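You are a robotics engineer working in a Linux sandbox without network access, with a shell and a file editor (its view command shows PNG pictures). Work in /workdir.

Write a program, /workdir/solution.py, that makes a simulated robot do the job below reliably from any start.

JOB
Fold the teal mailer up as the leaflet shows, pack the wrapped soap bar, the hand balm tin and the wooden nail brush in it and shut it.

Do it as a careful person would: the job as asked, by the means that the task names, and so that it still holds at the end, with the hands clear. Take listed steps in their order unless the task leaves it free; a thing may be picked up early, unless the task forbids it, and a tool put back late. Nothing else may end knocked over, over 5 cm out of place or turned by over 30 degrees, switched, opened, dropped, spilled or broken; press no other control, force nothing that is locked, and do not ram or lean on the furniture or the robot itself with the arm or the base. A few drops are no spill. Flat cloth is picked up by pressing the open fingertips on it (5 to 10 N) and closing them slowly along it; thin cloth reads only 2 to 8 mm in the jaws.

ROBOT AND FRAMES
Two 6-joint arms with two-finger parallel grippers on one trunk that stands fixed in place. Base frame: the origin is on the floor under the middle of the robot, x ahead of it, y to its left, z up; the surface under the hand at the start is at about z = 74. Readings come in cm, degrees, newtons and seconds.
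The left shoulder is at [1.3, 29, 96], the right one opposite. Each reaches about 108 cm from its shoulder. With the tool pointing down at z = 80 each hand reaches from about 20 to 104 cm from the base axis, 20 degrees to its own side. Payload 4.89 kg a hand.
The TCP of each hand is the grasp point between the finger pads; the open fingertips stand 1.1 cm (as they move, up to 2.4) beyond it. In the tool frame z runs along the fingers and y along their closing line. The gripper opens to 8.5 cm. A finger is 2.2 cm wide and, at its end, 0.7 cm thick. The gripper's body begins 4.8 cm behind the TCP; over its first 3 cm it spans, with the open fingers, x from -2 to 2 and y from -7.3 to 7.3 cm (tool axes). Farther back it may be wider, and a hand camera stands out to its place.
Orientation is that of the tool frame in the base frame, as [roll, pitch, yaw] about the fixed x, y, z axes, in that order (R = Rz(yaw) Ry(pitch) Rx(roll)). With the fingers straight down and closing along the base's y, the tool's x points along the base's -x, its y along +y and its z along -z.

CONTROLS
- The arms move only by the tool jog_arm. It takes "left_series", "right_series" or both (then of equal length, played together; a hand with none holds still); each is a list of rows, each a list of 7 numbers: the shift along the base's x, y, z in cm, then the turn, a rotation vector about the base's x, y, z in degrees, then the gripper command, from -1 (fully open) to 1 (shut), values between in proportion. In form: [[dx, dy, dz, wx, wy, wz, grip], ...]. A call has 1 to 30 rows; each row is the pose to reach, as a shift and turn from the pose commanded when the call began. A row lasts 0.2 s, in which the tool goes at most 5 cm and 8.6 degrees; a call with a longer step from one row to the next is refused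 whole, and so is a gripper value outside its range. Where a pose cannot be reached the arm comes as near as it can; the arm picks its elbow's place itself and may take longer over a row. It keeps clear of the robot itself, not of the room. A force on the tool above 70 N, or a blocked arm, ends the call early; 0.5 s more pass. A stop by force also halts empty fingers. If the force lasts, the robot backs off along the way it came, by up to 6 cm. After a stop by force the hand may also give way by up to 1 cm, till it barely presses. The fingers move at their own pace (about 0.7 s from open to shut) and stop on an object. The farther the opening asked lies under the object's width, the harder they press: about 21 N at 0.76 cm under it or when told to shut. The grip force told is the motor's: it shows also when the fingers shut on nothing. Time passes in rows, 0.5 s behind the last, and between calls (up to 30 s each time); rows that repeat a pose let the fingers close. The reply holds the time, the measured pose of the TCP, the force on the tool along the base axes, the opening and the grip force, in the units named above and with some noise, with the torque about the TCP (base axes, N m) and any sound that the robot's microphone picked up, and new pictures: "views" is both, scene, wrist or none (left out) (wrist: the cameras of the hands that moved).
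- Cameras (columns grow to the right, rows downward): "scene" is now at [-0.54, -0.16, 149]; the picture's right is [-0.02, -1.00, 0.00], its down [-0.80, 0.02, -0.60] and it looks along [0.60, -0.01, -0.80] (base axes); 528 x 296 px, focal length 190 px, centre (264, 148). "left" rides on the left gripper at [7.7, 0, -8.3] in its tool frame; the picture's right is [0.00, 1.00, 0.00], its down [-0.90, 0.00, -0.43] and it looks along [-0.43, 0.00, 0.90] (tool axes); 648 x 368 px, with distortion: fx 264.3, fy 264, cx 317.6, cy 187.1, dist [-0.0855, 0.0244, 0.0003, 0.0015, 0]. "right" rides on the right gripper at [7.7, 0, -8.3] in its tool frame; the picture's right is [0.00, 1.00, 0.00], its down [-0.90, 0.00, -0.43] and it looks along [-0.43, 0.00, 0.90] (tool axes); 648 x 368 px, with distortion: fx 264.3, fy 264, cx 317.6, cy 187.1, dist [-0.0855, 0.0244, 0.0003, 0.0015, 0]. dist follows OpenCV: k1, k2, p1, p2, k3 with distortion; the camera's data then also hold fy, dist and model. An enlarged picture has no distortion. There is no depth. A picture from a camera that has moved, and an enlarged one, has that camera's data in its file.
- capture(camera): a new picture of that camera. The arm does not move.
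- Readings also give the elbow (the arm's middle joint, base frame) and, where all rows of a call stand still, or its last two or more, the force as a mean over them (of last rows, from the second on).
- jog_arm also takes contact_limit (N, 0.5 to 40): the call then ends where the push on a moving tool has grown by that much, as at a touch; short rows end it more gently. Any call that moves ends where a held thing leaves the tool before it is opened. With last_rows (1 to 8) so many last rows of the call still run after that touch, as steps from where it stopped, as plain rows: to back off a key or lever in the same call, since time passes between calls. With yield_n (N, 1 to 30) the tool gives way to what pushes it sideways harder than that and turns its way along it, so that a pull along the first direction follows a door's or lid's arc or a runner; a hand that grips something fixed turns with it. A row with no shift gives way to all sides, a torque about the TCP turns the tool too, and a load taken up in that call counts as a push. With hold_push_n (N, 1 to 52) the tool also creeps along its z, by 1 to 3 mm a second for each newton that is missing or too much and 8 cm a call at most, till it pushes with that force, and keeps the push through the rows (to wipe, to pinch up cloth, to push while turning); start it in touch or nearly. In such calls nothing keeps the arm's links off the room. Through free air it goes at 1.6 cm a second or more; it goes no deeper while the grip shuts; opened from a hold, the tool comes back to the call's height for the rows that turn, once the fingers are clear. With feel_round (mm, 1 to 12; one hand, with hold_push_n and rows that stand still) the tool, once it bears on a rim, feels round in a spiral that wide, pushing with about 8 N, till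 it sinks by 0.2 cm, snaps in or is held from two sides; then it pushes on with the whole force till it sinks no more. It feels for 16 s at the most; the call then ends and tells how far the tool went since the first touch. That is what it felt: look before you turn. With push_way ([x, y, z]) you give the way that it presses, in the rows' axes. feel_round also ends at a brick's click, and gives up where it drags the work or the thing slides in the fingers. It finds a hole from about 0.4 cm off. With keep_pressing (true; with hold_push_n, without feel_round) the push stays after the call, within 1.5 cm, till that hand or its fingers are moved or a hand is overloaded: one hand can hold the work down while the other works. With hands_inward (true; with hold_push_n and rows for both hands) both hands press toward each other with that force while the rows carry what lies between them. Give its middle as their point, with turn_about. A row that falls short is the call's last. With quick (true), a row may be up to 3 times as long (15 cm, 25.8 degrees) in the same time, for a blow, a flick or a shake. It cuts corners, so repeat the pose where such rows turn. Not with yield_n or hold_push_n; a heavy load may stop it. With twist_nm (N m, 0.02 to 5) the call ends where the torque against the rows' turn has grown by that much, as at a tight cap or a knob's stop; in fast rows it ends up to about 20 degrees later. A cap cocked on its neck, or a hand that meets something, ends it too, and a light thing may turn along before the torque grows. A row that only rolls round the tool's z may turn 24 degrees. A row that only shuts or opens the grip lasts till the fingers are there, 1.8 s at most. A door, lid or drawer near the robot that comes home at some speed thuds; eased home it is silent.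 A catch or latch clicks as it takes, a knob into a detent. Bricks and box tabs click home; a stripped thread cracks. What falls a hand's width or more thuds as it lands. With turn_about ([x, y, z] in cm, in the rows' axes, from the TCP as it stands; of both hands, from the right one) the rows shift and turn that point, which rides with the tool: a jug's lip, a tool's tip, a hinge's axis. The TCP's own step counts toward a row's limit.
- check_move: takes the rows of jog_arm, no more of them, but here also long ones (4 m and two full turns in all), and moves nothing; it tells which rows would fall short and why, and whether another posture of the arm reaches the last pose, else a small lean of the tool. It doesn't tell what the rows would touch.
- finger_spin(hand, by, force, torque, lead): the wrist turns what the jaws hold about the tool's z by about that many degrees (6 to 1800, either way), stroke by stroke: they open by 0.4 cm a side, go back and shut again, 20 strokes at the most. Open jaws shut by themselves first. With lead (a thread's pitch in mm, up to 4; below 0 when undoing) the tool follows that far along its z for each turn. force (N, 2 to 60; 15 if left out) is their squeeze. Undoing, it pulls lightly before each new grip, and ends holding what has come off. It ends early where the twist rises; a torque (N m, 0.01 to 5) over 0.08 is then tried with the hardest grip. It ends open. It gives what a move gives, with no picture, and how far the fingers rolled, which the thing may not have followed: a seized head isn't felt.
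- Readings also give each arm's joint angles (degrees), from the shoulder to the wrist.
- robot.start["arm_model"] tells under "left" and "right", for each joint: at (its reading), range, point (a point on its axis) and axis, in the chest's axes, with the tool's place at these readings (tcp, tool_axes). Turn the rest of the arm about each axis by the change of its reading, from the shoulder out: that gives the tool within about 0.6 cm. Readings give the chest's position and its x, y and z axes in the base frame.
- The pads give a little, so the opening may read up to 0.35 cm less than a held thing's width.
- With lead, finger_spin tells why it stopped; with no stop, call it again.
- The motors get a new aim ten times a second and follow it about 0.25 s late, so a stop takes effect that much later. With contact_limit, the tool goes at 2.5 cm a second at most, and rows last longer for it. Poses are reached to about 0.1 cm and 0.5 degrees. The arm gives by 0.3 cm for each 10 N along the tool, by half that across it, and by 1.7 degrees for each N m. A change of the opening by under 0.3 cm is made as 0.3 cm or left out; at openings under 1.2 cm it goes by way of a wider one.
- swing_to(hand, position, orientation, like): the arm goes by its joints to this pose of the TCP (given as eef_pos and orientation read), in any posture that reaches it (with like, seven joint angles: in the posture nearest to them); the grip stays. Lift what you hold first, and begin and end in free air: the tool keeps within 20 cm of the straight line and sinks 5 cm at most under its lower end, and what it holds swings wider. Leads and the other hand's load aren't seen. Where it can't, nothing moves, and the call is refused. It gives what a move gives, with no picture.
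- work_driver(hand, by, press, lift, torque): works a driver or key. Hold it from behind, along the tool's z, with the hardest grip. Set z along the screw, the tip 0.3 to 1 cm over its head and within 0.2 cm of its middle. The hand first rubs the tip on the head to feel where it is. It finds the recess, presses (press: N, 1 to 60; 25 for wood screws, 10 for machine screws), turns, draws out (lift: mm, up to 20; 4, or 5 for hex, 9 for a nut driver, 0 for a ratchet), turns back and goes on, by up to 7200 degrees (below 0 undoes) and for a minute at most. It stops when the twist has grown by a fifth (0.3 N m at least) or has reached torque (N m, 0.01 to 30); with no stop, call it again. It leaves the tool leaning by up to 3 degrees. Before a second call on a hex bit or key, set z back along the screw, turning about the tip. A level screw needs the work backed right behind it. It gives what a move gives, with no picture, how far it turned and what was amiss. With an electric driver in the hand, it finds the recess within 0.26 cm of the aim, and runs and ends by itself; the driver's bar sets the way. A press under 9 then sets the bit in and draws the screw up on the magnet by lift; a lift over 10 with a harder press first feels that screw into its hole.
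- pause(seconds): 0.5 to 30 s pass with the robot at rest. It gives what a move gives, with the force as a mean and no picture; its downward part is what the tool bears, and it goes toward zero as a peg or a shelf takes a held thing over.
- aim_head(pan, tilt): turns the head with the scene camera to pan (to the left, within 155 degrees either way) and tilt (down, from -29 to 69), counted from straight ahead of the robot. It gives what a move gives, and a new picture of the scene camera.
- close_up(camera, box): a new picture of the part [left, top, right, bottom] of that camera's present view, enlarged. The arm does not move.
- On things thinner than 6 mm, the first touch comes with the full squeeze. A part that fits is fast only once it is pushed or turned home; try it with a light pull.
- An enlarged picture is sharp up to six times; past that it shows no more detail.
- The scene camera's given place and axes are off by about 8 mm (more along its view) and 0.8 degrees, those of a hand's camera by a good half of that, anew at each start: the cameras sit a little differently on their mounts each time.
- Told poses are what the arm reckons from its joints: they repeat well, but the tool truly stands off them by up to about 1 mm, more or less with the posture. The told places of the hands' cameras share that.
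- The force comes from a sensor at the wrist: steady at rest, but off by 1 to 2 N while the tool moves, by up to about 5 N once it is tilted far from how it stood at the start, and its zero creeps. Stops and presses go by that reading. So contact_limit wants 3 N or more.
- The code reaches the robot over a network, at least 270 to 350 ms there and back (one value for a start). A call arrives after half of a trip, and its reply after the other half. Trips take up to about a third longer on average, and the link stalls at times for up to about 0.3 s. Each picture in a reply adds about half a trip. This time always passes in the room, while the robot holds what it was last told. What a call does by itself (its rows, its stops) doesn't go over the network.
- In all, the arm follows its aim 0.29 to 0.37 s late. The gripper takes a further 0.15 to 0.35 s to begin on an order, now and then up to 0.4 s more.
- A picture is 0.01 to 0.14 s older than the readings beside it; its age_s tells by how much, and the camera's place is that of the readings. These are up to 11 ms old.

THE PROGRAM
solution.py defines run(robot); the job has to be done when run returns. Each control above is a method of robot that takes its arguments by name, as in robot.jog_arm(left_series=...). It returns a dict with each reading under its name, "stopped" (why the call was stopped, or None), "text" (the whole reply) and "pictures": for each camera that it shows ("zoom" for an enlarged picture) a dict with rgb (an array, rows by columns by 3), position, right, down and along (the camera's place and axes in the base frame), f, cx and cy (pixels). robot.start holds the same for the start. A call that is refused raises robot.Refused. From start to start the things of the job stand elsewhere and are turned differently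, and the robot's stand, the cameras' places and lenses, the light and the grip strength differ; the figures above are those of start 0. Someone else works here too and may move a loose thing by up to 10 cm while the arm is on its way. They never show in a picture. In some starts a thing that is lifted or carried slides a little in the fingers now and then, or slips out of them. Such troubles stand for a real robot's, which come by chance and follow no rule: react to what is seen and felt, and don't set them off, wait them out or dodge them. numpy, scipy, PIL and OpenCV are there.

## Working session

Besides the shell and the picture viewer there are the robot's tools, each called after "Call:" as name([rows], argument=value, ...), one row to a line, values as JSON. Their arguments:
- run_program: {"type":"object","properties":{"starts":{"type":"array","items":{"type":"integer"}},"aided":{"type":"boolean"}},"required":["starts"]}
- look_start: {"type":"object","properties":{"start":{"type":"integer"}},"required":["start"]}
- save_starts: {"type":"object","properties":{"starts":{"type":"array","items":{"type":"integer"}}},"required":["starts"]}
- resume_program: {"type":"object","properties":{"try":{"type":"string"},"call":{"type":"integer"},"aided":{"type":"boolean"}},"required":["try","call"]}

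Start 0 reads:
time: 0.0
left_eef_pos: [64.34, 6.56, 100.75]
left_orientation: [180.0, 0.0, 180.0]
left_contact_force: [0.0, 0.0, 0.0]
left_torque: [0.0, 0.0, 0.0]
left_width: 8.53
left_grasp_force: 0.1
left_joint angles: [20.0, 26.3, 0.0, 77.2, 103.5, 90.0, 20.0]
left_elbow: [23.41, 34.91, 134.09]
right_eef_pos: [58.27, -35.94, 104.14]
right_orientation: [180.0, 0.0, -180.0]
right_contact_force: [0.0, 0.0, 0.0]
right_torque: [0.0, 0.0, 0.0]
right_width: 8.53
right_grasp_force: 0.0
right_joint angles: [-8.2, 4.1, 0.0, 100.8, 104.8, 90.0, -8.1]
right_elbow: [9.1, -41.67, 138.4]
chest position: [-0.01, -0.0, 96.01]
chest axes: [[1.0, 0.0004, 0.0], [-0.0004, 1.0, 0.0], [0.0, 0.0, 1.0]]
head pan, tilt: [-1.1, 52.8]
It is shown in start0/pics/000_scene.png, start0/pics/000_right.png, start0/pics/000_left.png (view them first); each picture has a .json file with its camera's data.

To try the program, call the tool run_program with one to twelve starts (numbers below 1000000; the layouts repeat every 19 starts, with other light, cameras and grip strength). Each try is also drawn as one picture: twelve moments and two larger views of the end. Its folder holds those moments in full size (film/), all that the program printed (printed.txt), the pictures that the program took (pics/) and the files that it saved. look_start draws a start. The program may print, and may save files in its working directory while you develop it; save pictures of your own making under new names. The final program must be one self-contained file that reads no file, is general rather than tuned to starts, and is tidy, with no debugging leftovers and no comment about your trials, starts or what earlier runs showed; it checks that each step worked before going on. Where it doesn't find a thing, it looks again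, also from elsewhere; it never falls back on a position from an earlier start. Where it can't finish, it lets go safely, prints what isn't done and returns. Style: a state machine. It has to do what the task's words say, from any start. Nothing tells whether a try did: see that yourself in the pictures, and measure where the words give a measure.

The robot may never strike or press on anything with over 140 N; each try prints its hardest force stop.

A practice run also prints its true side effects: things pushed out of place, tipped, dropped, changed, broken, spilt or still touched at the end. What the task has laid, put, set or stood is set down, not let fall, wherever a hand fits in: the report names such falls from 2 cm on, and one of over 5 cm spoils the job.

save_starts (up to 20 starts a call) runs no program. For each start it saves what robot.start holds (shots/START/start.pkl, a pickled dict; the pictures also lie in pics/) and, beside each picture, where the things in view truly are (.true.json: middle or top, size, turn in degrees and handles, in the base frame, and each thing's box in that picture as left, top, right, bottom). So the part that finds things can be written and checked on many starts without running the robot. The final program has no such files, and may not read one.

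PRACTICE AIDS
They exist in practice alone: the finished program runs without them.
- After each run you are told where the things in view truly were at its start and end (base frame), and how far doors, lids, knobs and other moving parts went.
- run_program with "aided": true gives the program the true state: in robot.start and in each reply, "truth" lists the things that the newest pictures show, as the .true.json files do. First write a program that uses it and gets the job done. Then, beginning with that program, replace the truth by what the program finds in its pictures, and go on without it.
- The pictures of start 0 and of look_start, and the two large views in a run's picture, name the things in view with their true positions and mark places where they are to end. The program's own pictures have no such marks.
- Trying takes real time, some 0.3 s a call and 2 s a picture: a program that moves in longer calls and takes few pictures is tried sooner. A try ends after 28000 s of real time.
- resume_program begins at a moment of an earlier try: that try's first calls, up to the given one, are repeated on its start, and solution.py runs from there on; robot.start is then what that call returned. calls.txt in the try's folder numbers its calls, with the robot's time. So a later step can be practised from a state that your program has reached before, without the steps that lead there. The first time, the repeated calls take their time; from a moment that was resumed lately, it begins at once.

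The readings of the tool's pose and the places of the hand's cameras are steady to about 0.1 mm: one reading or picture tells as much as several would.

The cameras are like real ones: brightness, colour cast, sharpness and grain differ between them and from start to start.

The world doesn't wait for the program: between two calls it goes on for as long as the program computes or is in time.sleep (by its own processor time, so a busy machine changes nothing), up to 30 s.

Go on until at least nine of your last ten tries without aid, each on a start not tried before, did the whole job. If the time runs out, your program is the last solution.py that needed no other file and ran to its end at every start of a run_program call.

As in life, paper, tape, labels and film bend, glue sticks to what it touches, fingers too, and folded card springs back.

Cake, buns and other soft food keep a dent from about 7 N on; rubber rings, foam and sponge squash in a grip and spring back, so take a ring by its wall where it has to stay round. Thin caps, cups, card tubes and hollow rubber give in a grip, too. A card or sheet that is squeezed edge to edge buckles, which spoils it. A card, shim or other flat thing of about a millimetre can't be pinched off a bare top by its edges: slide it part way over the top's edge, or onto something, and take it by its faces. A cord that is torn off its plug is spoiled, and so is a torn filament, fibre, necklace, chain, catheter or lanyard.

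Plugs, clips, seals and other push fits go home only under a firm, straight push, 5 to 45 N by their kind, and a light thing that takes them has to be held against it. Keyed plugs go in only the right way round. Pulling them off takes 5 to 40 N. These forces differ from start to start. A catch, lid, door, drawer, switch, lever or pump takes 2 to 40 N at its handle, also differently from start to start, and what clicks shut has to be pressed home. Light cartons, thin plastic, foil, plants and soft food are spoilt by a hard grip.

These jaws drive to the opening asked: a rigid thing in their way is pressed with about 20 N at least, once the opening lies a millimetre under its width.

```bash
cd /workdir; ls -laR . | head -50; cat start0/pics/*.json; nproc; free -g; python3 -V
```

```text
.:
total 16
drwxr-xr-x  4 agent agent 4096 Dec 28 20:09 .
drwxr-xr-x 22 root  root  4096 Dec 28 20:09 ..
drwxr-xr-x  2 agent agent 4096 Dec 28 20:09 pics
drwxr-xr-x  3 agent agent 4096 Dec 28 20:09 start0

./pics:
total 8
drwxr-xr-x 2 agent agent 4096 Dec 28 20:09 .
drwxr-xr-x 4 agent agent 4096 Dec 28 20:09 ..

./start0:
total 12
drwxr-xr-x 3 agent agent 4096 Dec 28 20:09 .
drwxr-xr-x 4 agent agent 4096 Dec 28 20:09 ..
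drwxr-xr-x 2 agent agent 4096 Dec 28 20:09 pics

./start0/pics:
total 828
drwxr-xr-x 2 agent agent   4096 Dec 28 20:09 .
drwxr-xr-x 3 agent agent   4096 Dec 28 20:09 ..
-rw-r--r-- 1 agent agent    270 Jan  1  1970 000_left.json
-rw-r--r-- 1 agent agent 271633 Jan  1  1970 000_left.png
-rw-r--r-- 1 agent agent    268 Jan  1  1970 000_right.json
-rw-r--r-- 1 agent agent 339463 Jan  1  1970 000_right.png
-rw-r--r-- 1 agent agent    195 Jan  1  1970 000_scene.json
-rw-r--r-- 1 agent agent 212092 Jan  1  1970 000_scene.png
{"position": [56.7, 6.6, 109.08], "right": [-0.0009, 1.0, -0.0006], "down": [0.9023, 0.0011, 0.4311], "along": [0.4311, -0.0002, -0.9023], "f": 264.3, "cx": 317.6, "cy": 187.1, "fy": 264.0, "dist": [-0.0855, 0.0244, 0.0003, 0.0015, 0], "model": "radial", "age_s": 0.031}{"position": [50.56, -35.97, 112.45], "right": [0.0003, 1.0, 0.0], "down": [0.903, -0.0003, 0.4297], "along": [0.4297, -0.0002, -0.903], "f": 264.3, "cx": 317.6, "cy": 187.1, "fy": 264.0, "dist": [-0.0855, 0.0244, 0.0003, 0.0015, 0], "model": "radial", "age_s": 0.046}{"position": [-0.54, -0.16, 149.0], "right": [-0.0192, -0.9998, 0.0], "down": [-0.7969, 0.0153, -0.6039], "along": [0.6038, -0.0116, -0.797], "f": 189.6, "cx": 264.0, "cy": 148.0, "age_s": 0.027}2
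               total        used        free      shared  buff/cache   available
Mem:               3           0           3           0           0           3
Swap:              0           0           0
Python 3.13.15
```

View /workdir/start0/pics/000_scene.png

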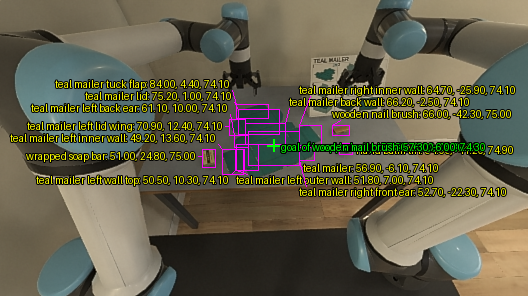

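View /workdir/start0/pics/000_left.png

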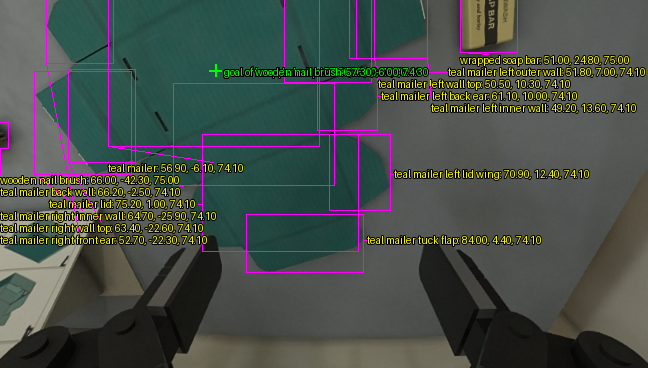

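View /workdir/start0/pics/000_right.png

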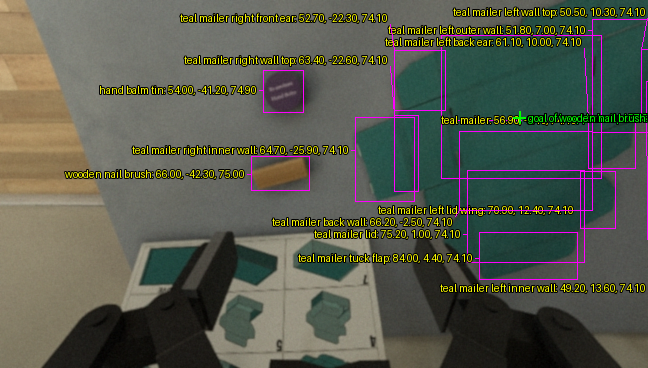

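Call:
save_starts(starts=[0,1,2,3,4,5,6,7,8,9,10,11,12,13,14,15,16,17,18])

```text
shots/0: start.pkl, pics/000_scene.true.json, pics/000_right.true.json, pics/000_left.true.json
shots/1: start.pkl, pics/000_scene.true.json, pics/000_right.true.json, pics/000_left.true.json
shots/2: start.pkl, pics/000_scene.true.json, pics/000_right.true.json, pics/000_left.true.json
shots/3: start.pkl, pics/000_scene.true.json, pics/000_right.true.json, pics/000_left.true.json
shots/4: start.pkl, pics/000_scene.true.json, pics/000_right.true.json, pics/000_left.true.json
shots/5: start.pkl, pics/000_scene.true.json, pics/000_right.true.json, pics/000_left.true.json
shots/6: start.pkl, pics/000_scene.true.json, pics/000_right.true.json, pics/000_left.true.json
shots/7: start.pkl, pics/000_scene.true.json, pics/000_right.true.json, pics/000_left.true.json
shots/8: start.pkl, pics/000_scene.true.json, pics/000_right.true.json, pics/000_left.true.json
shots/9: start.pkl, pics/000_scene.true.json, pics/000_right.true.json, pics/000_left.true.json
shots/10: start.pkl, pics/000_scene.true.json, pics/000_right.true.json, pics/000_left.true.json
shots/11: start.pkl, pics/000_scene.true.json, pics/000_right.true.json, pics/000_left.true.json
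shots/12: start.pkl, pics/000_scene.true.json, pics/000_right.true.json, pics/000_left.true.json
shots/13: start.pkl, pics/000_scene.true.json, pics/000_right.true.json, pics/000_left.true.json
shots/14: start.pkl, pics/000_scene.true.json, pics/000_right.true.json, pics/000_left.true.json
shots/15: start.pkl, pics/000_scene.true.json, pics/000_right.true.json, pics/000_left.true.json
shots/16: start.pkl, pics/000_scene.true.json, pics/000_right.true.json, pics/000_left.true.json
shots/17: start.pkl, pics/000_scene.true.json, pics/000_right.true.json, pics/000_left.true.json
shots/18: start.pkl, pics/000_scene.true.json, pics/000_right.true.json, pics/000_left.true.json
```

Call:
look_start(start=1)

```text
time: 0.0
left_eef_pos: [59.16, 23.35, 99.42]
left_orientation: [-180.0, 0.0, 180.0]
left_contact_force: [0.0, 0.0, 0.0]
left_torque: [0.0, 0.0, 0.0]
left_width: 8.52
left_grasp_force: 0.2
left_joint angles: [5.5, 11.0, 0.0, 100.1, 111.1, 90.0, 5.5]
left_elbow: [14.02, 40.5, 137.7]
right_eef_pos: [61.14, -23.99, 103.74]
right_orientation: [180.0, -0.1, -180.0]
right_contact_force: [0.0, 0.0, 0.0]
right_torque: [0.0, 0.0, 0.0]
right_width: 8.52
right_grasp_force: 0.1
right_joint angles: [4.7, 11.5, 0.0, 92.8, 104.2, 90.0, 4.7]
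right_elbow: [14.39, -40.58, 137.58]
chest position: [-0.01, -0.01, 96.0]
chest axes: [[1.0, 0.0, 0.0], [0.0, 1.0, 0.0], [0.0, 0.0, 1.0]]
head pan, tilt: [6.6, 51.6]
pictures: runs/002_start1/pics/000_scene.png, runs/002_start1/pics/000_right.png, runs/002_start1/pics/000_left.png
```

```bash
cd /workdir; ls shots/0 shots/0/pics; cat shots/0/pics/000_scene.true.json; echo; python3 -c "
import pickle
s=pickle.load(open('shots/0/start.pkl','rb'))
for k,v in s.items():
    if k=='pictures':
        for c,p in v.items(): print(c,{a:(b.shape if hasattr(b,'shape') and b.ndim==3 else b) for a,b in p.items()})
    else: print(k,repr(v))
"
```

```text
shots/0:
pics
start.pkl

shots/0/pics:
000_left.json
000_left.png
000_left.true.json
000_right.json
000_right.png
000_right.true.json
000_scene.json
000_scene.png
000_scene.true.json
{"time_s": 0.0, "things": [{"name": "teal mailer", "centre": [56.9, -6.1, 74.1], "size": [21.6, 13.3, 0.3], "yaw": -69.0, "tilt": 0, "foot_top_z": [74.0, 74.3], "box": [248, 131, 299, 165]}, {"name": "wrapped soap bar", "centre": [51.0, 24.8, 75.0], "size": [7.8, 5.0, 2.0], "yaw": 14.0, "tilt": 0, "foot_top_z": [74.0, 76.0], "box": [202, 149, 215, 167]}, {"name": "teal mailer inside", "top": [57.3, -6.0, 74.3], "size": [17.2, 10.6], "yaw": -69.0}, {"name": "hand balm tin", "centre": [54.0, -41.2, 74.9], "size": [5.3, 5.3, 1.9], "yaw": 106.0, "tilt": 0, "foot_top_z": [74.0, 75.9], "box": [339, 143, 352, 154]}, {"name": "wooden nail brush", "centre": [66.0, -42.3, 75.0], "size": [8.4, 3.2, 2.0], "yaw": -74.0, "tilt": 0, "foot_top_z": [74.0, 76.0], "box": [332, 125, 349, 135]}, {"name": "teal mailer left back ear", "centre": [61.1, 10.0, 74.1], "handles": [[59.9, 12.1, 74.1]], "moves": "turns", "axis": [0.93, 0.36, 0.0], "pivot": [62.4, 7.3, 74.1], "now":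 0.0, "shut_open": [90.0, 0.0], "box": [234, 135, 248, 147]}, {"name": "teal mailer left lid wing", "centre": [70.9, 12.4, 74.1], "handles": [[71.4, 15.1, 74.1]], "moves": "turns", "axis": [0.93, 0.36, 0.0], "pivot": [71.6, 10.0, 74.1], "now": 0.0, "shut_open": [90.0, 0.0], "box": [229, 119, 245, 135]}, {"name": "teal mailer back wall", "centre": [66.2, -2.5, 74.1], "moves": "turns", "axis": [0.36, -0.93, 0.0], "pivot": [63.1, -3.7, 74.1], "now": -0.0, "shut_open": [90.0, 0.0], "box": [245, 123, 285, 144]}, {"name": "teal mailer lid", "centre": [75.2, 1.0, 74.1], "moves": "turns", "axis": [0.36, -0.93, 0.0], "pivot": [69.2, -1.4, 74.1], "now": -0.0, "shut_open": [90.0, 0.0], "box": [238, 109, 279, 134]}, {"name": "teal mailer left outer wall", "centre": [51.8, 7.0, 74.1], "moves": "turns", "axis": [0.93, 0.36, 0.0], "pivot": [53.0, 4.0, 74.1], "now": 0.0, "shut_open": [90.0, 0.0], "box": [236, 144, 258, 170]}, {"name": "teal mailer left wall top", "centre": [50.5, 10.3, 74.1], "moves": "turns", "axis": [0.93, 0.36, 0.0], "pivot": [50.6, 10.0, 74.1], "now": 0.0, "shut_open": [90.0, 0.0], "box": [235, 149, 244, 170]}, {"name": "teal mailer left inner wall", "centre": [49.2, 13.6, 74.1], "handles": [[48.3, 15.9, 74.1]], "moves": "turns", "axis": [0.93, 0.36, 0.0], "pivot": [50.4, 10.6, 74.1], "now": 0.0, "shut_open": [90.0, 0.0], "box": [222, 149, 243, 174]}, {"name": "teal mailer right inner wall", "centre": [64.7, -25.9, 74.1], "handles": [[65.5, -28.2, 74.1]], "moves": "turns", "axis": [-0.93, -0.36, 0.0], "pivot": [63.5, -22.9, 74.1], "now": 0.0, "shut_open": [90.0, 0.0], "box": [299, 125, 321, 145]}, {"name": "teal mailer tuck flap", "centre": [84.0, 4.4, 74.1], "handles": [[85.9, 5.2, 74.1]], "moves": "turns", "axis": [0.36, -0.93, 0.0], "pivot": [81.3, 3.4, 74.1], "now":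 -0.0, "shut_open": [90.0, 0.0], "box": [236, 104, 268, 118]}, {"name": "teal mailer right wall top", "centre": [63.4, -22.6, 74.1], "moves": "turns", "axis": [-0.93, -0.36, 0.0], "pivot": [63.2, -22.3, 74.1], "now": 0.0, "shut_open": [90.0, 0.0]}, {"name": "teal mailer right front ear", "centre": [52.7, -22.3, 74.1], "handles": [[54.0, -24.4, 74.1]], "moves": "turns", "axis": [-0.93, -0.36, 0.0], "pivot": [51.5, -19.5, 74.1], "now": -0.0, "shut_open": [90.0, 0.0], "box": [299, 147, 314, 160]}]}
stopped None
text 'time: 0.0\nleft_eef_pos: [64.34, 6.56, 100.75]\nleft_orientation: [180.0, 0.0, 180.0]\nleft_contact_force: [0.0, 0.0, 0.0]\nleft_torque: [0.0, 0.0, 0.0]\nleft_width: 8.53\nleft_grasp_force: 0.1\nleft_joint angles: [20.0, 26.3, 0.0, 77.2, 103.5, 90.0, 20.0]\nleft_elbow: [23.41, 34.91, 134.09]\nright_eef_pos: [58.27, -35.94, 104.14]\nright_orientation: [180.0, 0.0, -180.0]\nright_contact_force: [0.0, 0.0, 0.0]\nright_torque: [0.0, 0.0, 0.0]\nright_width: 8.53\nright_grasp_force: 0.0\nright_joint angles: [-8.2, 4.1, 0.0, 100.8, 104.8, 90.0, -8.1]\nright_elbow: [9.1, -41.67, 138.4]\nchest position: [-0.01, -0.0, 96.01]\nchest axes: [[1.0, 0.0004, 0.0], [-0.0004, 1.0, 0.0], [0.0, 0.0, 1.0]]\nhead pan, tilt: [-1.1, 52.8]'
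time 0.0
left_eef_pos [64.34, 6.56, 100.75]
left_orientation [180.0, 0.0, 180.0]
left_contact_force [0.0, 0.0, 0.0]
left_torque [0.0, 0.0, 0.0]
left_width 8.53
left_grasp_force 0.1
left_joint angles [20.0, 26.3, 0.0, 77.2, 103.5, 90.0, 20.0]
left_elbow [23.41, 34.91, 134.09]
right_eef_pos [58.27, -35.94, 104.14]
right_orientation [180.0, 0.0, -180.0]
right_contact_force [0.0, 0.0, 0.0]
right_torque [0.0, 0.0, 0.0]
right_width 8.53
right_grasp_force 0.0
right_joint angles [-8.2, 4.1, 0.0, 100.8, 104.8, 90.0, -8.1]
right_elbow [9.1, -41.67, 138.4]
chest position [-0.01, -0.0, 96.01]
chest axes [[1.0, 0.0004, 0.0], [-0.0004, 1.0, 0.0], [0.0, 0.0, 1.0]]
head pan, tilt [-1.1, 52.8]
scene {'position': array([ -0.54,  -0.16, 149.  ]), 'right': array([-0.0192, -0.9998,  0.    ]), 'down': array([-0.7969,  0.0153, -0.6039]), 'along': array([ 0.6038, -0.0116, -0.797 ]), 'f': 189.6, 'cx': 264.0, 'cy': 148.0, 'age_s': 0.027, 'rgb': (296, 528, 3)}
right {'position': array([ 50.56, -35.97, 112.45]), 'right': array([3.e-04, 1.e+00, 0.e+00]), 'down': array([ 9.030e-01, -3.000e-04,  4.297e-01]), 'along': array([ 4.297e-01, -2.000e-04, -9.030e-01]), 'f': 264.3, 'cx': 317.6, 'cy': 187.1, 'fy': 264.0, 'dist': array([-0.0855,  0.0244,  0.0003,  0.0015,  0.    ]), 'model': 'radial', 'age_s': 0.046, 'rgb': (368, 648, 3)}
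left {'position': array([ 56.7 ,   6.6 , 109.08]), 'right': array([-9.e-04,  1.e+00, -6.e-04]), 'down': array([0.9023, 0.0011, 0.4311]), 'along': array([ 4.311e-01, -2.000e-04, -9.023e-01]), 'f': 264.3, 'cx': 317.6, 'cy': 187.1, 'fy': 264.0, 'dist': array([-0.0855,  0.0244,  0.0003,  0.0015,  0.    ]), 'model': 'radial', 'age_s': 0.031, 'rgb': (368, 648, 3)}
arm_model {'left': {'at': [19.96, 26.28, 0.0, 77.24, 103.53, 89.98, 19.98], 'range': [[-170.0, 170.0], [-95.0, 112.0], [0.0, 0.0], [2.0, 164.0], [-66.0, 273.0], [-170.0, 170.0], [-175.0, 175.0]], 'point': [[6.0, 42.0, 0.0], [1.29, 29.03, 0.0], [1.29, 29.03, 0.0], [23.45, 34.92, 38.11], [59.27, 21.91, 28.95], [54.94, 9.97, 28.95], [64.34, 6.55, 18.95]], 'axis': [[0.0, 0.0, -1.0], [0.3414, 0.9399, 0.0], [0.0, 0.0, 0.0], [0.3414, 0.9399, 0.0], [-0.3414, -0.9399, 0.0], [0.9399, -0.3414, 0.0003], [-0.0001, 0.0005, 1.0]], 'slides': [False, False, False, False, False, False, False], 'tcp': [64.34, 6.54, 4.75], 'tool_axes': [[-1.0, -0.0002, -0.0001], [-0.0003, 1.0, -0.0005], [0.0001, -0.0005, -1.0]]}, 'right': {'at': [-8.17, 4.06, 0.0, 100.8, 104.81, 89.99, -8.12], 'range': [[-170.0, 170.0], [-95.0, 112.0], [0.0, 0.0], [2.0, 164.0], [-66.0, 273.0], [-170.0, 170.0], [-175.0, 175.0]], 'point': [[6.0, -42.0, 0.0], [7.96, -28.34, 0.0], [7.96, -28.34, 0.0], [9.08, -41.74, 42.39], [46.58, -47.12, 32.34], [48.39, -34.55, 32.34], [58.28, -35.97, 22.33]], 'axis': [[0.0, 0.0, 1.0], [0.1421, 0.9899, 0.0], [0.0, 0.0, 0.0], [0.1421, 0.9899, 0.0], [-0.1421, -0.9899, 0.0], [-0.9899, 0.1421, 0.0008], [-0.0007, 0.0003, -1.0]], 'slides': [False, False, False, False, False, False, False], 'tcp': [58.27, -35.96, 8.13], 'tool_axes': [[-1.0, 0.0009, 0.0007], [0.0009, 1.0, 0.0003], [-0.0007, 0.0003, -1.0]]}}
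```

View /workdir/runs/002_start1/pics/000_scene.png

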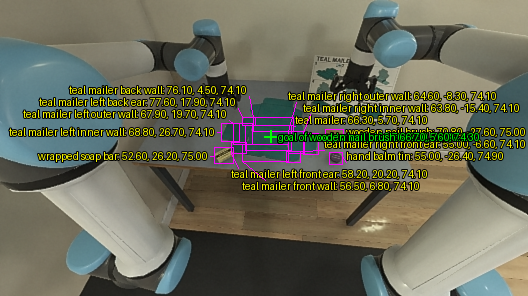

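```bash
cd /workdir; mkdir -p dev; cat > dev/tab.py <<'E'
import json,pickle,numpy as np
for s in range(19):
    T={}
    for c in ['scene','left','right']:
        for t in json.load(open(f'shots/{s}/pics/000_{c}.true.json'))['things']:
            T.setdefault(t['name'],t)
    print('---',s)
    for n,t in T.items():
        if 'moves' not in t: print('  ',n,t.get('centre',t.get('top')),t.get('size'),t.get('yaw'))
E
python3 dev/tab.py
python3 - <<'E'
import pickle,numpy as np
from PIL import Image
ims=[]
for s in range(19):
    p=pickle.load(open(f'/workdir/shots/{s}/start.pkl','rb'))['pictures']['scene']['rgb']
    ims.append(np.array(Image.fromarray(p[40:200,150:410]).resize((468,288),Image.LANCZOS)))
ims.append(np.zeros_like(ims[0]))
Image.fromarray(np.vstack([np.hstack(ims[i*4:i*4+4]) for i in range(5)])).save('/workdir/dev/sheet.png')
E
```

```text
--- 0
   teal mailer [56.9, -6.1, 74.1] [21.6, 13.3, 0.3] -69.0
   wrapped soap bar [51.0, 24.8, 75.0] [7.8, 5.0, 2.0] 14.0
   teal mailer inside [57.3, -6.0, 74.3] [17.2, 10.6] -69.0
   hand balm tin [54.0, -41.2, 74.9] [5.3, 5.3, 1.9] 106.0
   wooden nail brush [66.0, -42.3, 75.0] [8.4, 3.2, 2.0] -74.0
--- 1
   teal mailer [66.3, 5.7, 74.1] [21.6, 13.3, 0.3] -97.0
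   wrapped soap bar [52.6, 26.2, 75.0] [7.8, 5.0, 2.0] 129.0
   teal mailer inside [66.7, 5.6, 74.3] [17.2, 10.6] -97.0
   hand balm tin [55.0, -26.4, 74.9] [5.3, 5.3, 1.9] -104.0
   wooden nail brush [70.8, -27.6, 75.0] [8.4, 3.2, 2.0] 79.0
--- 2
   teal mailer [68.5, 2.0, 74.1] [21.6, 13.3, 0.3] -30.0
   wrapped soap bar [65.8, 32.8, 75.0] [7.8, 5.0, 2.0] -166.0
   teal mailer inside [68.7, 2.3, 74.3] [17.2, 10.6] -30.0
   hand balm tin [55.6, -24.7, 74.9] [5.3, 5.3, 1.9] 30.0
   wooden nail brush [75.5, -34.4, 75.0] [8.4, 3.2, 2.0] -91.0
--- 3
   teal mailer [45.2, -0.2, 74.1] [21.6, 13.3, 0.3] -95.0
   wrapped soap bar [50.9, 33.3, 75.0] [7.8, 5.0, 2.0] -112.0
   teal mailer inside [45.6, -0.2, 74.3] [17.2, 10.6] -95.0
   hand balm tin [45.3, -30.7, 74.9] [5.3, 5.3, 1.9] 169.0
   wooden nail brush [56.4, -33.4, 75.0] [8.4, 3.2, 2.0] 140.0
   leaflet [87.3, -34.0, 87.3] [42.0, 19.3, 26.5] -90.0
--- 4
   teal mailer [60.4, 9.9, 74.1] [21.6, 13.3, 0.3] -116.0
   wrapped soap bar [73.0, 40.6, 75.0] [7.8, 5.0, 2.0] -151.0
   teal mailer inside [60.8, 9.8, 74.3] [17.2, 10.6] -116.0
   hand balm tin [58.2, -31.1, 74.9] [5.3, 5.3, 1.9] -122.0
   wooden nail brush [66.4, -17.9, 75.0] [8.4, 3.2, 2.0] -105.0
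--- 5
   teal mailer [66.6, -5.9, 74.1] [21.6, 13.3, 0.3] 159.0
   wrapped soap bar [52.0, 28.8, 75.0] [7.8, 5.0, 2.0] -2.0
   teal mailer inside [66.5, -6.2, 74.3] [17.2, 10.6] 159.0
   hand balm tin [52.1, -40.1, 74.9] [5.3, 5.3, 1.9] -14.0
   wooden nail brush [42.4, -31.2, 75.0] [8.4, 3.2, 2.0] -100.0
   leaflet [88.9, -45.8, 87.3] [42.0, 19.3, 26.5] -100.0
--- 6
   teal mailer [66.9, 13.7, 74.1] [21.6, 13.3, 0.3] -77.0
   wrapped soap bar [47.6, 39.0, 75.0] [7.8, 5.0, 2.0] -57.0
   teal mailer inside [67.3, 13.8, 74.3] [17.2, 10.6] -77.0
   hand balm tin [70.2, -31.5, 74.9] [5.3, 5.3, 1.9] 14.0
   wooden nail brush [55.1, -15.2, 75.0] [8.4, 3.2, 2.0] 150.0
--- 7
   teal mailer [65.2, 9.8, 74.1] [21.6, 13.3, 0.3] 35.0
   wrapped soap bar [58.4, 45.3, 75.0] [7.8, 5.0, 2.0] -171.0
   teal mailer inside [65.0, 10.2, 74.3] [17.2, 10.6] 35.0
   hand balm tin [62.4, -18.7, 74.9] [5.3, 5.3, 1.9] -136.0
   wooden nail brush [78.4, -14.5, 75.0] [8.4, 3.2, 2.0] -106.0
--- 8
   teal mailer [68.9, 13.9, 74.1] [21.6, 13.3, 0.3] -150.0
   wrapped soap bar [61.9, 46.9, 75.0] [7.8, 5.0, 2.0] -61.0
   teal mailer inside [69.2, 13.6, 74.3] [17.2, 10.6] -150.0
   hand balm tin [70.8, -24.3, 74.9] [5.3, 5.3, 1.9] -100.0
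   wooden nail brush [53.2, -24.5, 75.0] [8.4, 3.2, 2.0] -161.0
--- 9
   teal mailer [49.0, -7.1, 74.1] [21.6, 13.3, 0.3] -79.0
   wrapped soap bar [70.5, 19.6, 75.0] [7.8, 5.0, 2.0] -145.0
   teal mailer inside [49.4, -7.1, 74.3] [17.2, 10.6] -79.0
   hand balm tin [45.6, -38.1, 74.9] [5.3, 5.3, 1.9] -62.0
   wooden nail brush [60.0, -41.2, 75.0] [8.4, 3.2, 2.0] 52.0
--- 10
   teal mailer [47.4, -5.9, 74.1] [21.6, 13.3, 0.3] -78.0
   wrapped soap bar [49.8, 30.2, 75.0] [7.8, 5.0, 2.0] -29.0
   teal mailer inside [47.7, -5.9, 74.3] [17.2, 10.6] -78.0
   hand balm tin [41.9, -35.5, 74.9] [5.3, 5.3, 1.9] 140.0
   wooden nail brush [66.3, -32.0, 75.0] [8.4, 3.2, 2.0] 89.0
--- 11
   teal mailer [77.6, 29.4, 74.1] [21.6, 13.3, 0.3] -166.0
   wrapped soap bar [66.5, 52.9, 75.0] [7.8, 5.0, 2.0] -58.0
   teal mailer inside [77.7, 29.0, 74.3] [17.2, 10.6] -166.0
   hand balm tin [61.7, -15.9, 74.9] [5.3, 5.3, 1.9] -72.0
   wooden nail brush [80.3, -13.4, 75.0] [8.4, 3.2, 2.0] 53.0
--- 12
   teal mailer [53.2, 3.0, 74.1] [21.6, 13.3, 0.3] -87.0
   wrapped soap bar [43.5, 34.6, 75.0] [7.8, 5.0, 2.0] -22.0
   teal mailer inside [53.6, 3.0, 74.3] [17.2, 10.6] -87.0
   hand balm tin [64.5, -27.9, 74.9] [5.3, 5.3, 1.9] 95.0
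   wooden nail brush [45.6, -28.2, 75.0] [8.4, 3.2, 2.0] -145.0
   leaflet [87.0, -32.5, 87.3] [42.0, 19.3, 26.5] -94.0
--- 13
   teal mailer [56.0, -1.5, 74.1] [21.6, 13.3, 0.3] -71.0
   wrapped soap bar [63.8, 40.4, 75.0] [7.8, 5.0, 2.0] -165.0
   teal mailer inside [56.4, -1.4, 74.3] [17.2, 10.6] -71.0
   hand balm tin [49.2, -31.7, 74.9] [5.3, 5.3, 1.9] -118.0
   wooden nail brush [77.4, -23.3, 75.0] [8.4, 3.2, 2.0] -49.0
   leaflet [97.0, -29.0, 87.3] [42.0, 19.3, 26.5] -83.0
--- 14
   teal mailer [65.4, 15.0, 74.1] [21.6, 13.3, 0.3] -39.0
   wrapped soap bar [51.9, 44.7, 75.0] [7.8, 5.0, 2.0] 134.0
   teal mailer inside [65.6, 15.3, 74.3] [17.2, 10.6] -39.0
   hand balm tin [45.5, -28.2, 74.9] [5.3, 5.3, 1.9] -74.0
   wooden nail brush [80.6, -10.2, 75.0] [8.4, 3.2, 2.0] -8.0
--- 15
   teal mailer [56.6, 2.7, 74.1] [21.6, 13.3, 0.3] -118.0
   wrapped soap bar [48.6, 29.3, 75.0] [7.8, 5.0, 2.0] 155.0
   teal mailer inside [57.0, 2.5, 74.3] [17.2, 10.6] -118.0
   hand balm tin [52.1, -25.2, 74.9] [5.3, 5.3, 1.9] 124.0
   wooden nail brush [61.1, -35.6, 75.0] [8.4, 3.2, 2.0] 121.0
--- 16
   teal mailer [57.2, 12.9, 74.1] [21.6, 13.3, 0.3] -76.0
   wrapped soap bar [77.4, 37.4, 75.0] [7.8, 5.0, 2.0] 86.0
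   teal mailer inside [57.6, 13.0, 74.3] [17.2, 10.6] -76.0
   hand balm tin [52.3, -13.1, 74.9] [5.3, 5.3, 1.9] 128.0
   wooden nail brush [77.2, -24.8, 75.0] [8.4, 3.2, 2.0] 127.0
--- 17
   teal mailer [52.1, 3.0, 74.1] [21.6, 13.3, 0.3] -149.0
   wrapped soap bar [45.9, 39.8, 75.0] [7.8, 5.0, 2.0] 69.0
   teal mailer inside [52.3, 2.7, 74.3] [17.2, 10.6] -149.0
   hand balm tin [49.9, -34.5, 74.9] [5.3, 5.3, 1.9] -92.0
   wooden nail brush [62.9, -41.7, 75.0] [8.4, 3.2, 2.0] 131.0
   leaflet [90.4, -40.9, 87.3] [42.0, 19.3, 26.5] -84.0
--- 18
   teal mailer [47.8, -2.9, 74.1] [21.6, 13.3, 0.3] -112.0
   wrapped soap bar [46.4, 27.7, 75.0] [7.8, 5.0, 2.0] 106.0
   teal mailer inside [48.2, -3.1, 74.3] [17.2, 10.6] -112.0
   hand balm tin [44.4, -33.0, 74.9] [5.3, 5.3, 1.9] 49.0
   wooden nail brush [58.8, -38.2, 75.0] [8.4, 3.2, 2.0] 144.0
   leaflet [83.5, -41.7, 87.3] [42.0, 19.3, 26.5] -74.0
```

View /workdir/dev/sheet.png

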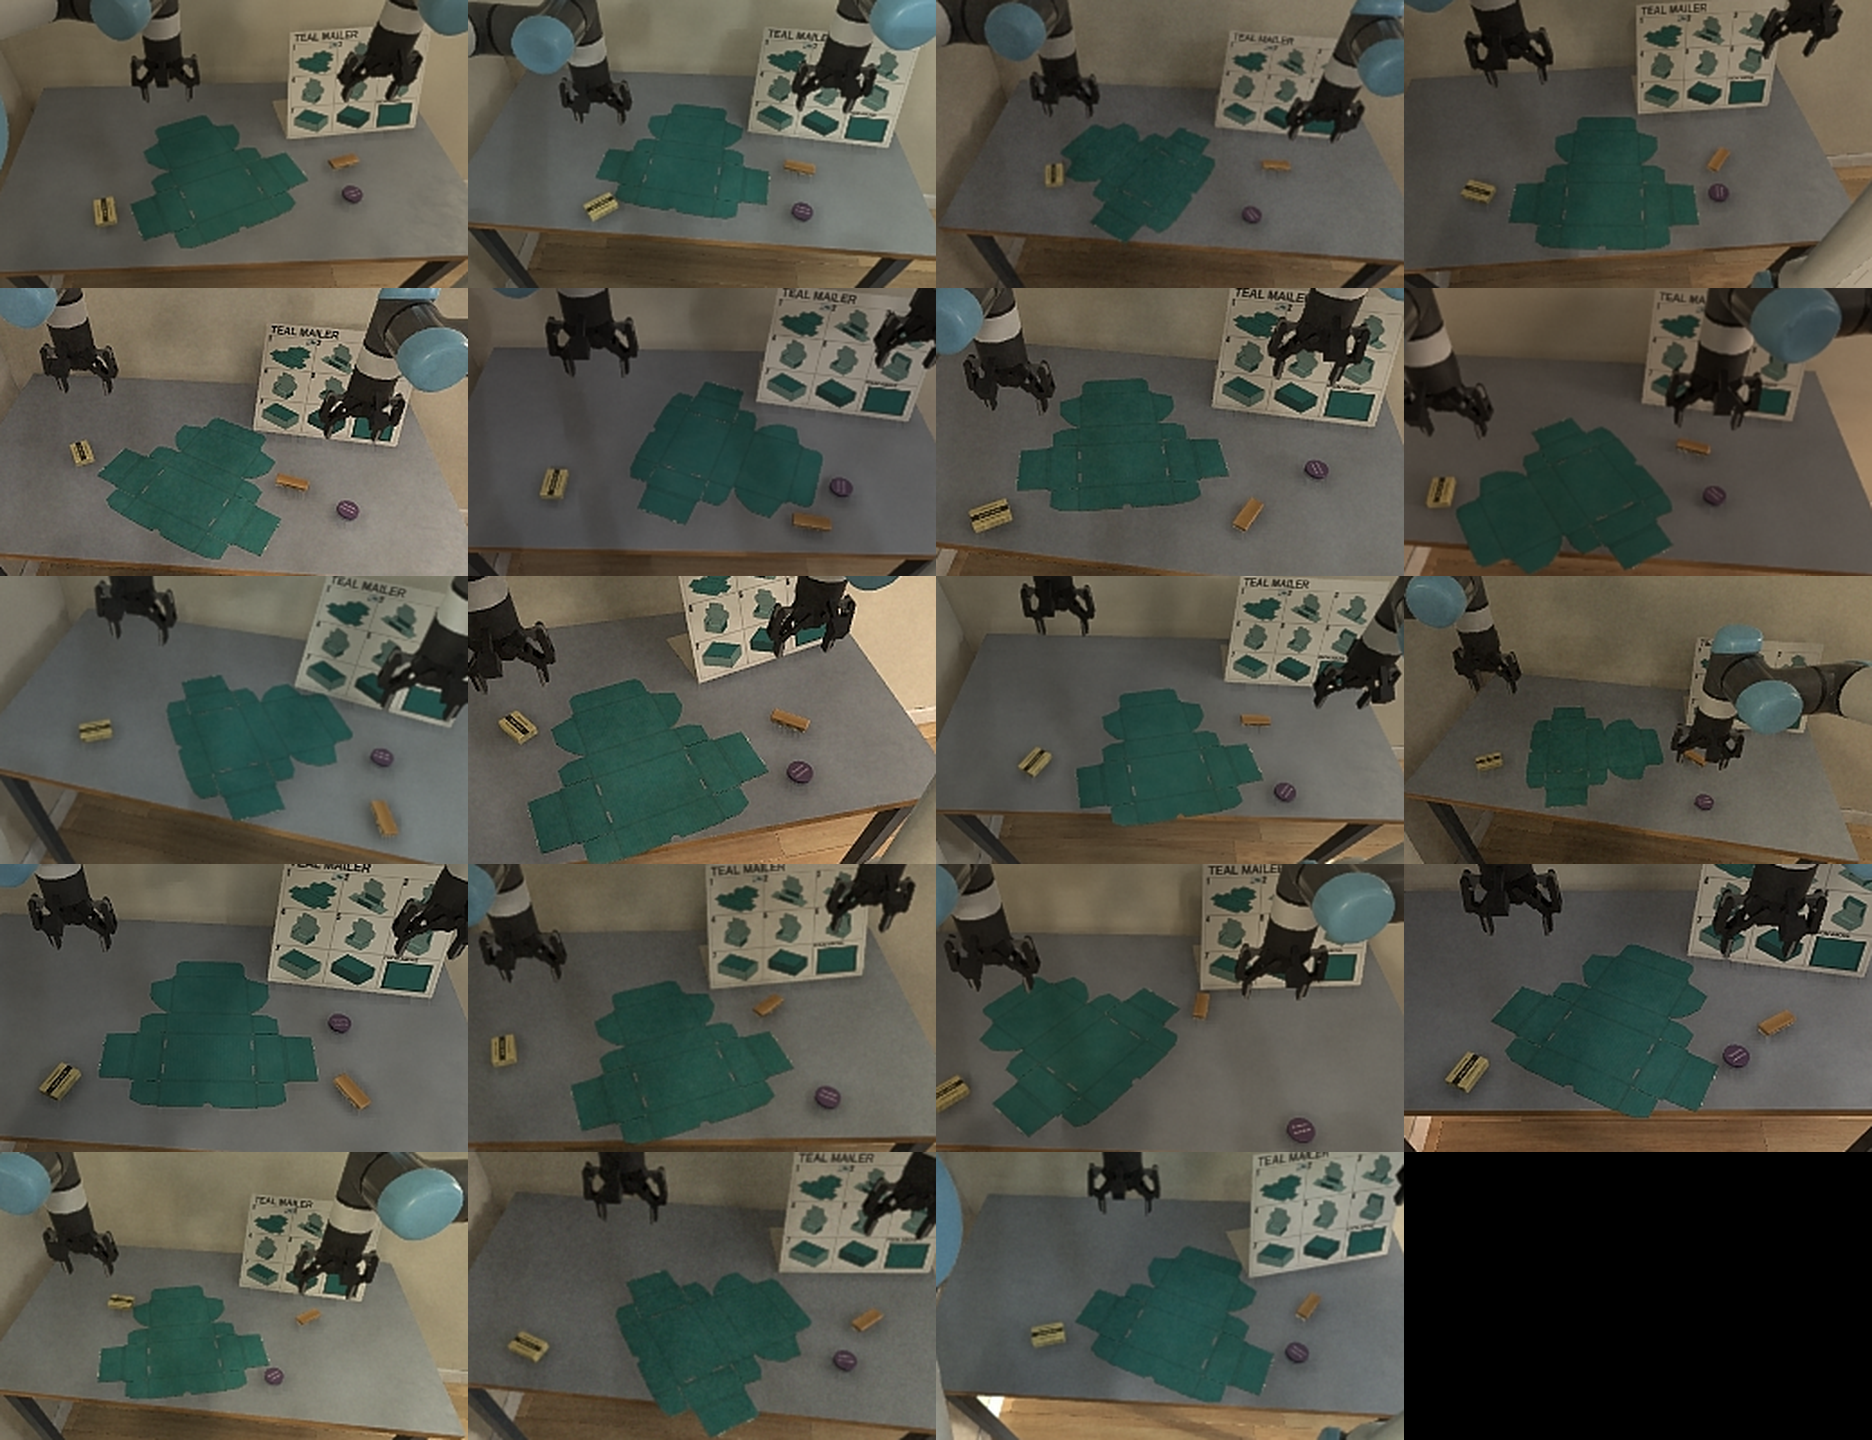

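```bash
cd /workdir; cat > solution.py <<'E'
import numpy as np, json
def run(robot):
    s=robot.start
    print(json.dumps(s.get('truth'),default=str))
    def mv(l=None,r=None,n=10):
        kw={}
        if l is not None: kw['left_series']=[[*(np.array(l)*(i+1)/n),-1] for i in range(n)]
        if r is not None: kw['right_series']=[[*(np.array(r)*(i+1)/n),-1] for i in range(n)]
        return robot.jog_arm(**kw)
    r=mv(l=[-15,25,0,0,0,0],r=[-25,-20,0,0,0,0]); print(r['text'])
    r=robot.capture(camera='scene')
    r=robot.close_up(camera='scene',box=[290,35,400,120])
    r=robot.close_up(camera='scene',box=[200,90,330,190])
    r=robot.aim_head(pan=-20,tilt=35); print(r['text'])
    p=r['pictures']['scene']
    def proj(X):
        d=np.array(X)-p['position']; z=d@p['along']
        return p['cx']+p['f']*(d@p['right'])/z,p['cy']+p['f']*(d@p['down'])/z
    u,v=proj([87,-32.5,87])
    robot.close_up(camera='scene',box=[int(u-48),int(v-30),int(u+48),int(v+30)])
    # wrist look
    r=robot.swing_to(hand='right',position=[58,-30,97],orientation=[180,-50,180]); print(r['text'])
    r=robot.capture(camera='right')
E
```

```text
(no output)
```

Call:
run_program(starts=[12], aided=true)

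```text
start 12: the program ran to its end; ended at 10 s after 8 calls; force stops 0; side effects: none; picture: runs/003_start12/film.png
truly, at the start (base frame, cm): teal mailer middle [53.2, 3.0, 74.1], turned -87.0 degrees; wrapped soap bar middle [43.5, 34.6, 75.0], turned -22.0 degrees; teal mailer inside top [53.6, 3.0, 74.3], turned -87.0 degrees; hand balm tin middle [64.5, -27.9, 74.9], turned 95.0 degrees; wooden nail brush middle [45.6, -28.2, 75.0], turned -145.0 degrees; teal mailer left inner wall middle [52.1, 24.2, 74.1], turned to 0.0 degrees (shut 90.0, open 0.0); teal mailer left wall top middle [52.2, 20.7, 74.1], turned to 0.0 degrees (shut 90.0, open 0.0); teal mailer left back ear middle [62.2, 17.0, 74.1], turned to 0.0 degrees (shut 90.0, open 0.0); teal mailer left outer wall middle [52.4, 17.1, 74.1], turned to 0.0 degrees (shut 90.0, open 0.0); teal mailer left lid wing middle [72.3, 16.2, 74.1], turned to 0.0 degrees (shut 90.0, open 0.0); teal mailer left front ear middle [42.7, 16.0, 74.1], turned to -0.0 degrees (shut 90.0, open 0.0); teal mailer right inner wall middle [54.3, -18.2, 74.1], turned to 0.0 degrees (shut 90.0, open 0.0); leaflet middle [87.0, -32.5, 87.3], turned -94.0 degrees; teal mailer right wall top middle [54.1, -14.7, 74.1], turned to 0.0 degrees (shut 90.0, open 0.0); teal mailer back wall middle [63.1, 3.5, 74.1], turned to -0.0 degrees (shut 90.0, open 0.0); teal mailer right outer wall middle [53.9, -11.1, 74.1], turned to 0.0 degrees (shut 90.0, open 0.0)
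truly, at the end (base frame, cm): teal mailer middle [53.2, 3.0, 74.1], turned -87.0 degrees; wrapped soap bar middle [43.5, 34.6, 75.0], turned -22.0 degrees; teal mailer inside top [53.6, 3.0, 74.3], turned -87.0 degrees; hand balm tin middle [64.5, -27.9, 74.9], turned 95.0 degrees; wooden nail brush middle [45.6, -28.2, 75.0], turned -145.0 degrees; teal mailer right inner wall middle [54.3, -18.2, 74.1], turned to 0.0 degrees (shut 90.0, open 0.0); teal mailer right wall top middle [54.1, -14.7, 74.1], turned to 0.0 degrees (shut 90.0, open 0.0); teal mailer right outer wall middle [53.9, -11.1, 74.1], turned to 0.0 degrees (shut 90.0, open 0.0); teal mailer right back ear middle [63.7, -9.9, 74.1], turned to 0.0 degrees (shut 90.0, open 0.0); leaflet middle [87.0, -32.5, 87.3], turned -94.0 degrees; teal mailer right front ear middle [44.1, -11.0, 74.1], turned to -0.0 degrees (shut 90.0, open 0.0); teal mailer right lid wing middle [73.6, -8.1, 74.1], turned to 0.0 degrees (shut 90.0, open 0.0); teal mailer left inner wall middle [52.1, 24.2, 74.1], turned to 0.0 degrees (shut 90.0, open 0.0); teal mailer back wall middle [63.1, 3.5, 74.1], turned to -0.0 degrees (shut 90.0, open 0.0); teal mailer left wall top middle [52.2, 20.7, 74.1], turned to 0.0 degrees (shut 90.0, open 0.0); teal mailer front wall middle [43.3, 2.5, 74.1], turned to 0.0 degrees (shut 90.0, open 0.0)
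truly, parts that move: teal mailer left inner wall turns from 90 (shut) to 0 (open) degrees: 0 at the start, 0 to 0 on the way, 0 at the end; teal mailer left wall top turns from 90 (shut) to 0 (open) degrees: 0 at the start, 0 to 0 on the way, 0 at the end; teal mailer left back ear turns from 90 (shut) to 0 (open) degrees: 0 at the start, 0 to 0 on the way, 0 at the end; teal mailer left outer wall turns from 90 (shut) to 0 (open) degrees: 0 at the start, 0 to 0 on the way, 0 at the end; teal mailer left lid wing turns from 90 (shut) to 0 (open) degrees: 0 at the start, 0 to 0 on the way, 0 at the end; teal mailer left front ear turns from 90 (shut) to 0 (open) degrees: -0 at the start, -0 to -0 on the way, -0 at the end; teal mailer right inner wall turns from 90 (shut) to 0 (open) degrees: 0 at the start, 0 to 0 on the way, 0 at the end; teal mailer right wall top turns from 90 (shut) to 0 (open) degrees: 0 at the start, 0 to 0 on the way, 0 at the end
"now": -0.0, "shut_open": [90.0, 0.0]}, {"name": "teal mailer right outer wall", "centre": [53.9, -11.1, 74.1], "moves": "turns", "axis": [-1.0, -0.05, 0.0], "pivot": [53.8, -7.8, 74.1], "now": 0.0, "shut_open": [90.0, 0.0]}]
time: 2.9
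left_eef_pos: [44.12, 52.76, 99.9]
left_orientation: [-179.9, 0.2, -179.8]
left_contact_force: [0.0, -0.2, -0.3]
left_torque: [0.04, 0.0, 0.04]
left_width: 8.53
left_grasp_force: 0.1
left_joint angles: [-35.7, -13.1, 0.0, 123.0, 109.9, 89.8, -35.5]
left_elbow: [-1.4, 35.8, 137.41]
right_eef_pos: [34.28, -55.21, 102.12]
right_orientation: [179.9, 0.2, -179.9]
right_contact_force: [0.8, 0.5, -0.2]
right_torque: [-0.08, 0.14, 0.0]
right_width: 8.53
right_grasp_force: 0.0
right_joint angles: [-50.6, -28.7, 0.0, 128.9, 100.2, 89.8, -50.8]
right_elbow: [-6.38, -25.8, 133.3]
left joints allow a turn about the tool's z of: [140.0, -210.0]
right joints allow a turn about the tool's z of: [220.0, -120.0]
chest position: [0.0, 0.0, 96.0]
chest axes: [[1.0, 0.0, 0.0], [0.0, 1.0, 0.0], [0.0, 0.0, 1.0]]
head pan, tilt: [4.4, 54.0]
time: 6.2
left_eef_pos: [44.14, 52.76, 99.89]
left_orientation: [180.0, 0.1, -179.8]
left_contact_force: [0.1, 0.0, -0.7]
left_torque: [-0.02, 0.01, 0.04]
left_width: 8.53
left_grasp_force: 0.1
left_joint angles: [-35.5, -13.1, 0.0, 122.9, 110.0, 90.0, -35.3]
left_elbow: [-1.4, 35.8, 137.41]
right_eef_pos: [34.3, -55.22, 102.14]
right_orientation: [180.0, 0.0, -179.9]
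right_contact_force: [0.8, 0.6, -0.3]
right_torque: [-0.1, 0.13, 0.0]
right_width: 8.53
right_grasp_force: 0.1
right_joint angles: [-50.4, -28.6, 0.0, 128.9, 100.2, 90.0, -50.5]
right_elbow: [-6.39, -25.9, 133.31]
chest position: [0.0, 0.0, 96.0]
chest axes: [[1.0, 0.0, 0.0], [0.0, 1.0, 0.0], [0.0, 0.0, 1.0]]
head pan, tilt: [-20.0, 34.9]
time: 9.6
left_eef_pos: [44.12, 52.77, 99.91]
left_orientation: [180.0, 0.1, -179.8]
left_contact_force: [0.3, 0.2, -0.3]
left_torque: [-0.02, 0.04, 0.03]
left_width: 8.53
left_grasp_force: 0.1
left_joint angles: [-35.5, -13.1, 0.0, 122.9, 109.9, 90.0, -35.3]
left_elbow: [-1.4, 35.8, 137.41]
right_eef_pos: [58.04, -29.96, 96.99]
right_orientation: [-179.7, -50.0, 180.0]
right_contact_force: [-0.5, -4.5, -6.0]
right_torque: [0.37, 0.55, -0.52]
right_width: 8.53
right_grasp_force: 0.2
right_joint angles: [-1.0, 37.5, 0.0, 66.5, 54.0, 91.0, -0.6]
right_elbow: [31.89, -41.81, 129.69]
chest position: [0.01, 0.01, 96.0]
chest axes: [[1.0, 0.0004, 0.0], [-0.0004, 1.0, 0.0], [0.0, 0.0, 1.0]]
head pan, tilt: [-20.0, 34.9]
```

```bash
cd /workdir; ls -R runs/003_start12; cat runs/003_start12/calls.txt; python3 -c "
from PIL import Image; import glob
for f in sorted(glob.glob('runs/003_start12/pics/*.png')): print(f,Image.open(f).size)"
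```

```text
runs/003_start12:
calls.txt
film
film.png
pics
printed.txt
solution.py

runs/003_start12/film:
00_0s.png
01_0s.png
02_3s.png
03_3s.png
04_3s.png
05_3s.png
06_6s.png
07_6s.png
08_6s.png
09_6s.png
10_10s.png
11_10s.png

runs/003_start12/pics:
000_left.json
000_left.png
000_right.json
000_right.png
000_scene.json
000_scene.png
002_scene.json
002_scene.png
003_zoom.json
003_zoom.png
004_zoom.json
004_zoom.png
005_scene.json
005_scene.png
006_zoom.json
006_zoom.png
008_right.json
008_right.png
1 2.9 s jog_arm
2 3.2 s capture
3 3.9 s close_up
4 4.4 s close_up
5 6.2 s aim_head
6 6.8 s close_up
7 9.6 s swing_to
8 10.0 s capture
runs/003_start12/pics/000_left.png (648, 368)
runs/003_start12/pics/000_right.png (648, 368)
runs/003_start12/pics/000_scene.png (528, 296)
runs/003_start12/pics/002_scene.png (528, 296)
runs/003_start12/pics/003_zoom.png (528, 296)
runs/003_start12/pics/004_zoom.png (528, 296)
runs/003_start12/pics/005_scene.png (528, 296)
runs/003_start12/pics/006_zoom.png (528, 296)
runs/003_start12/pics/008_right.png (648, 368)
```

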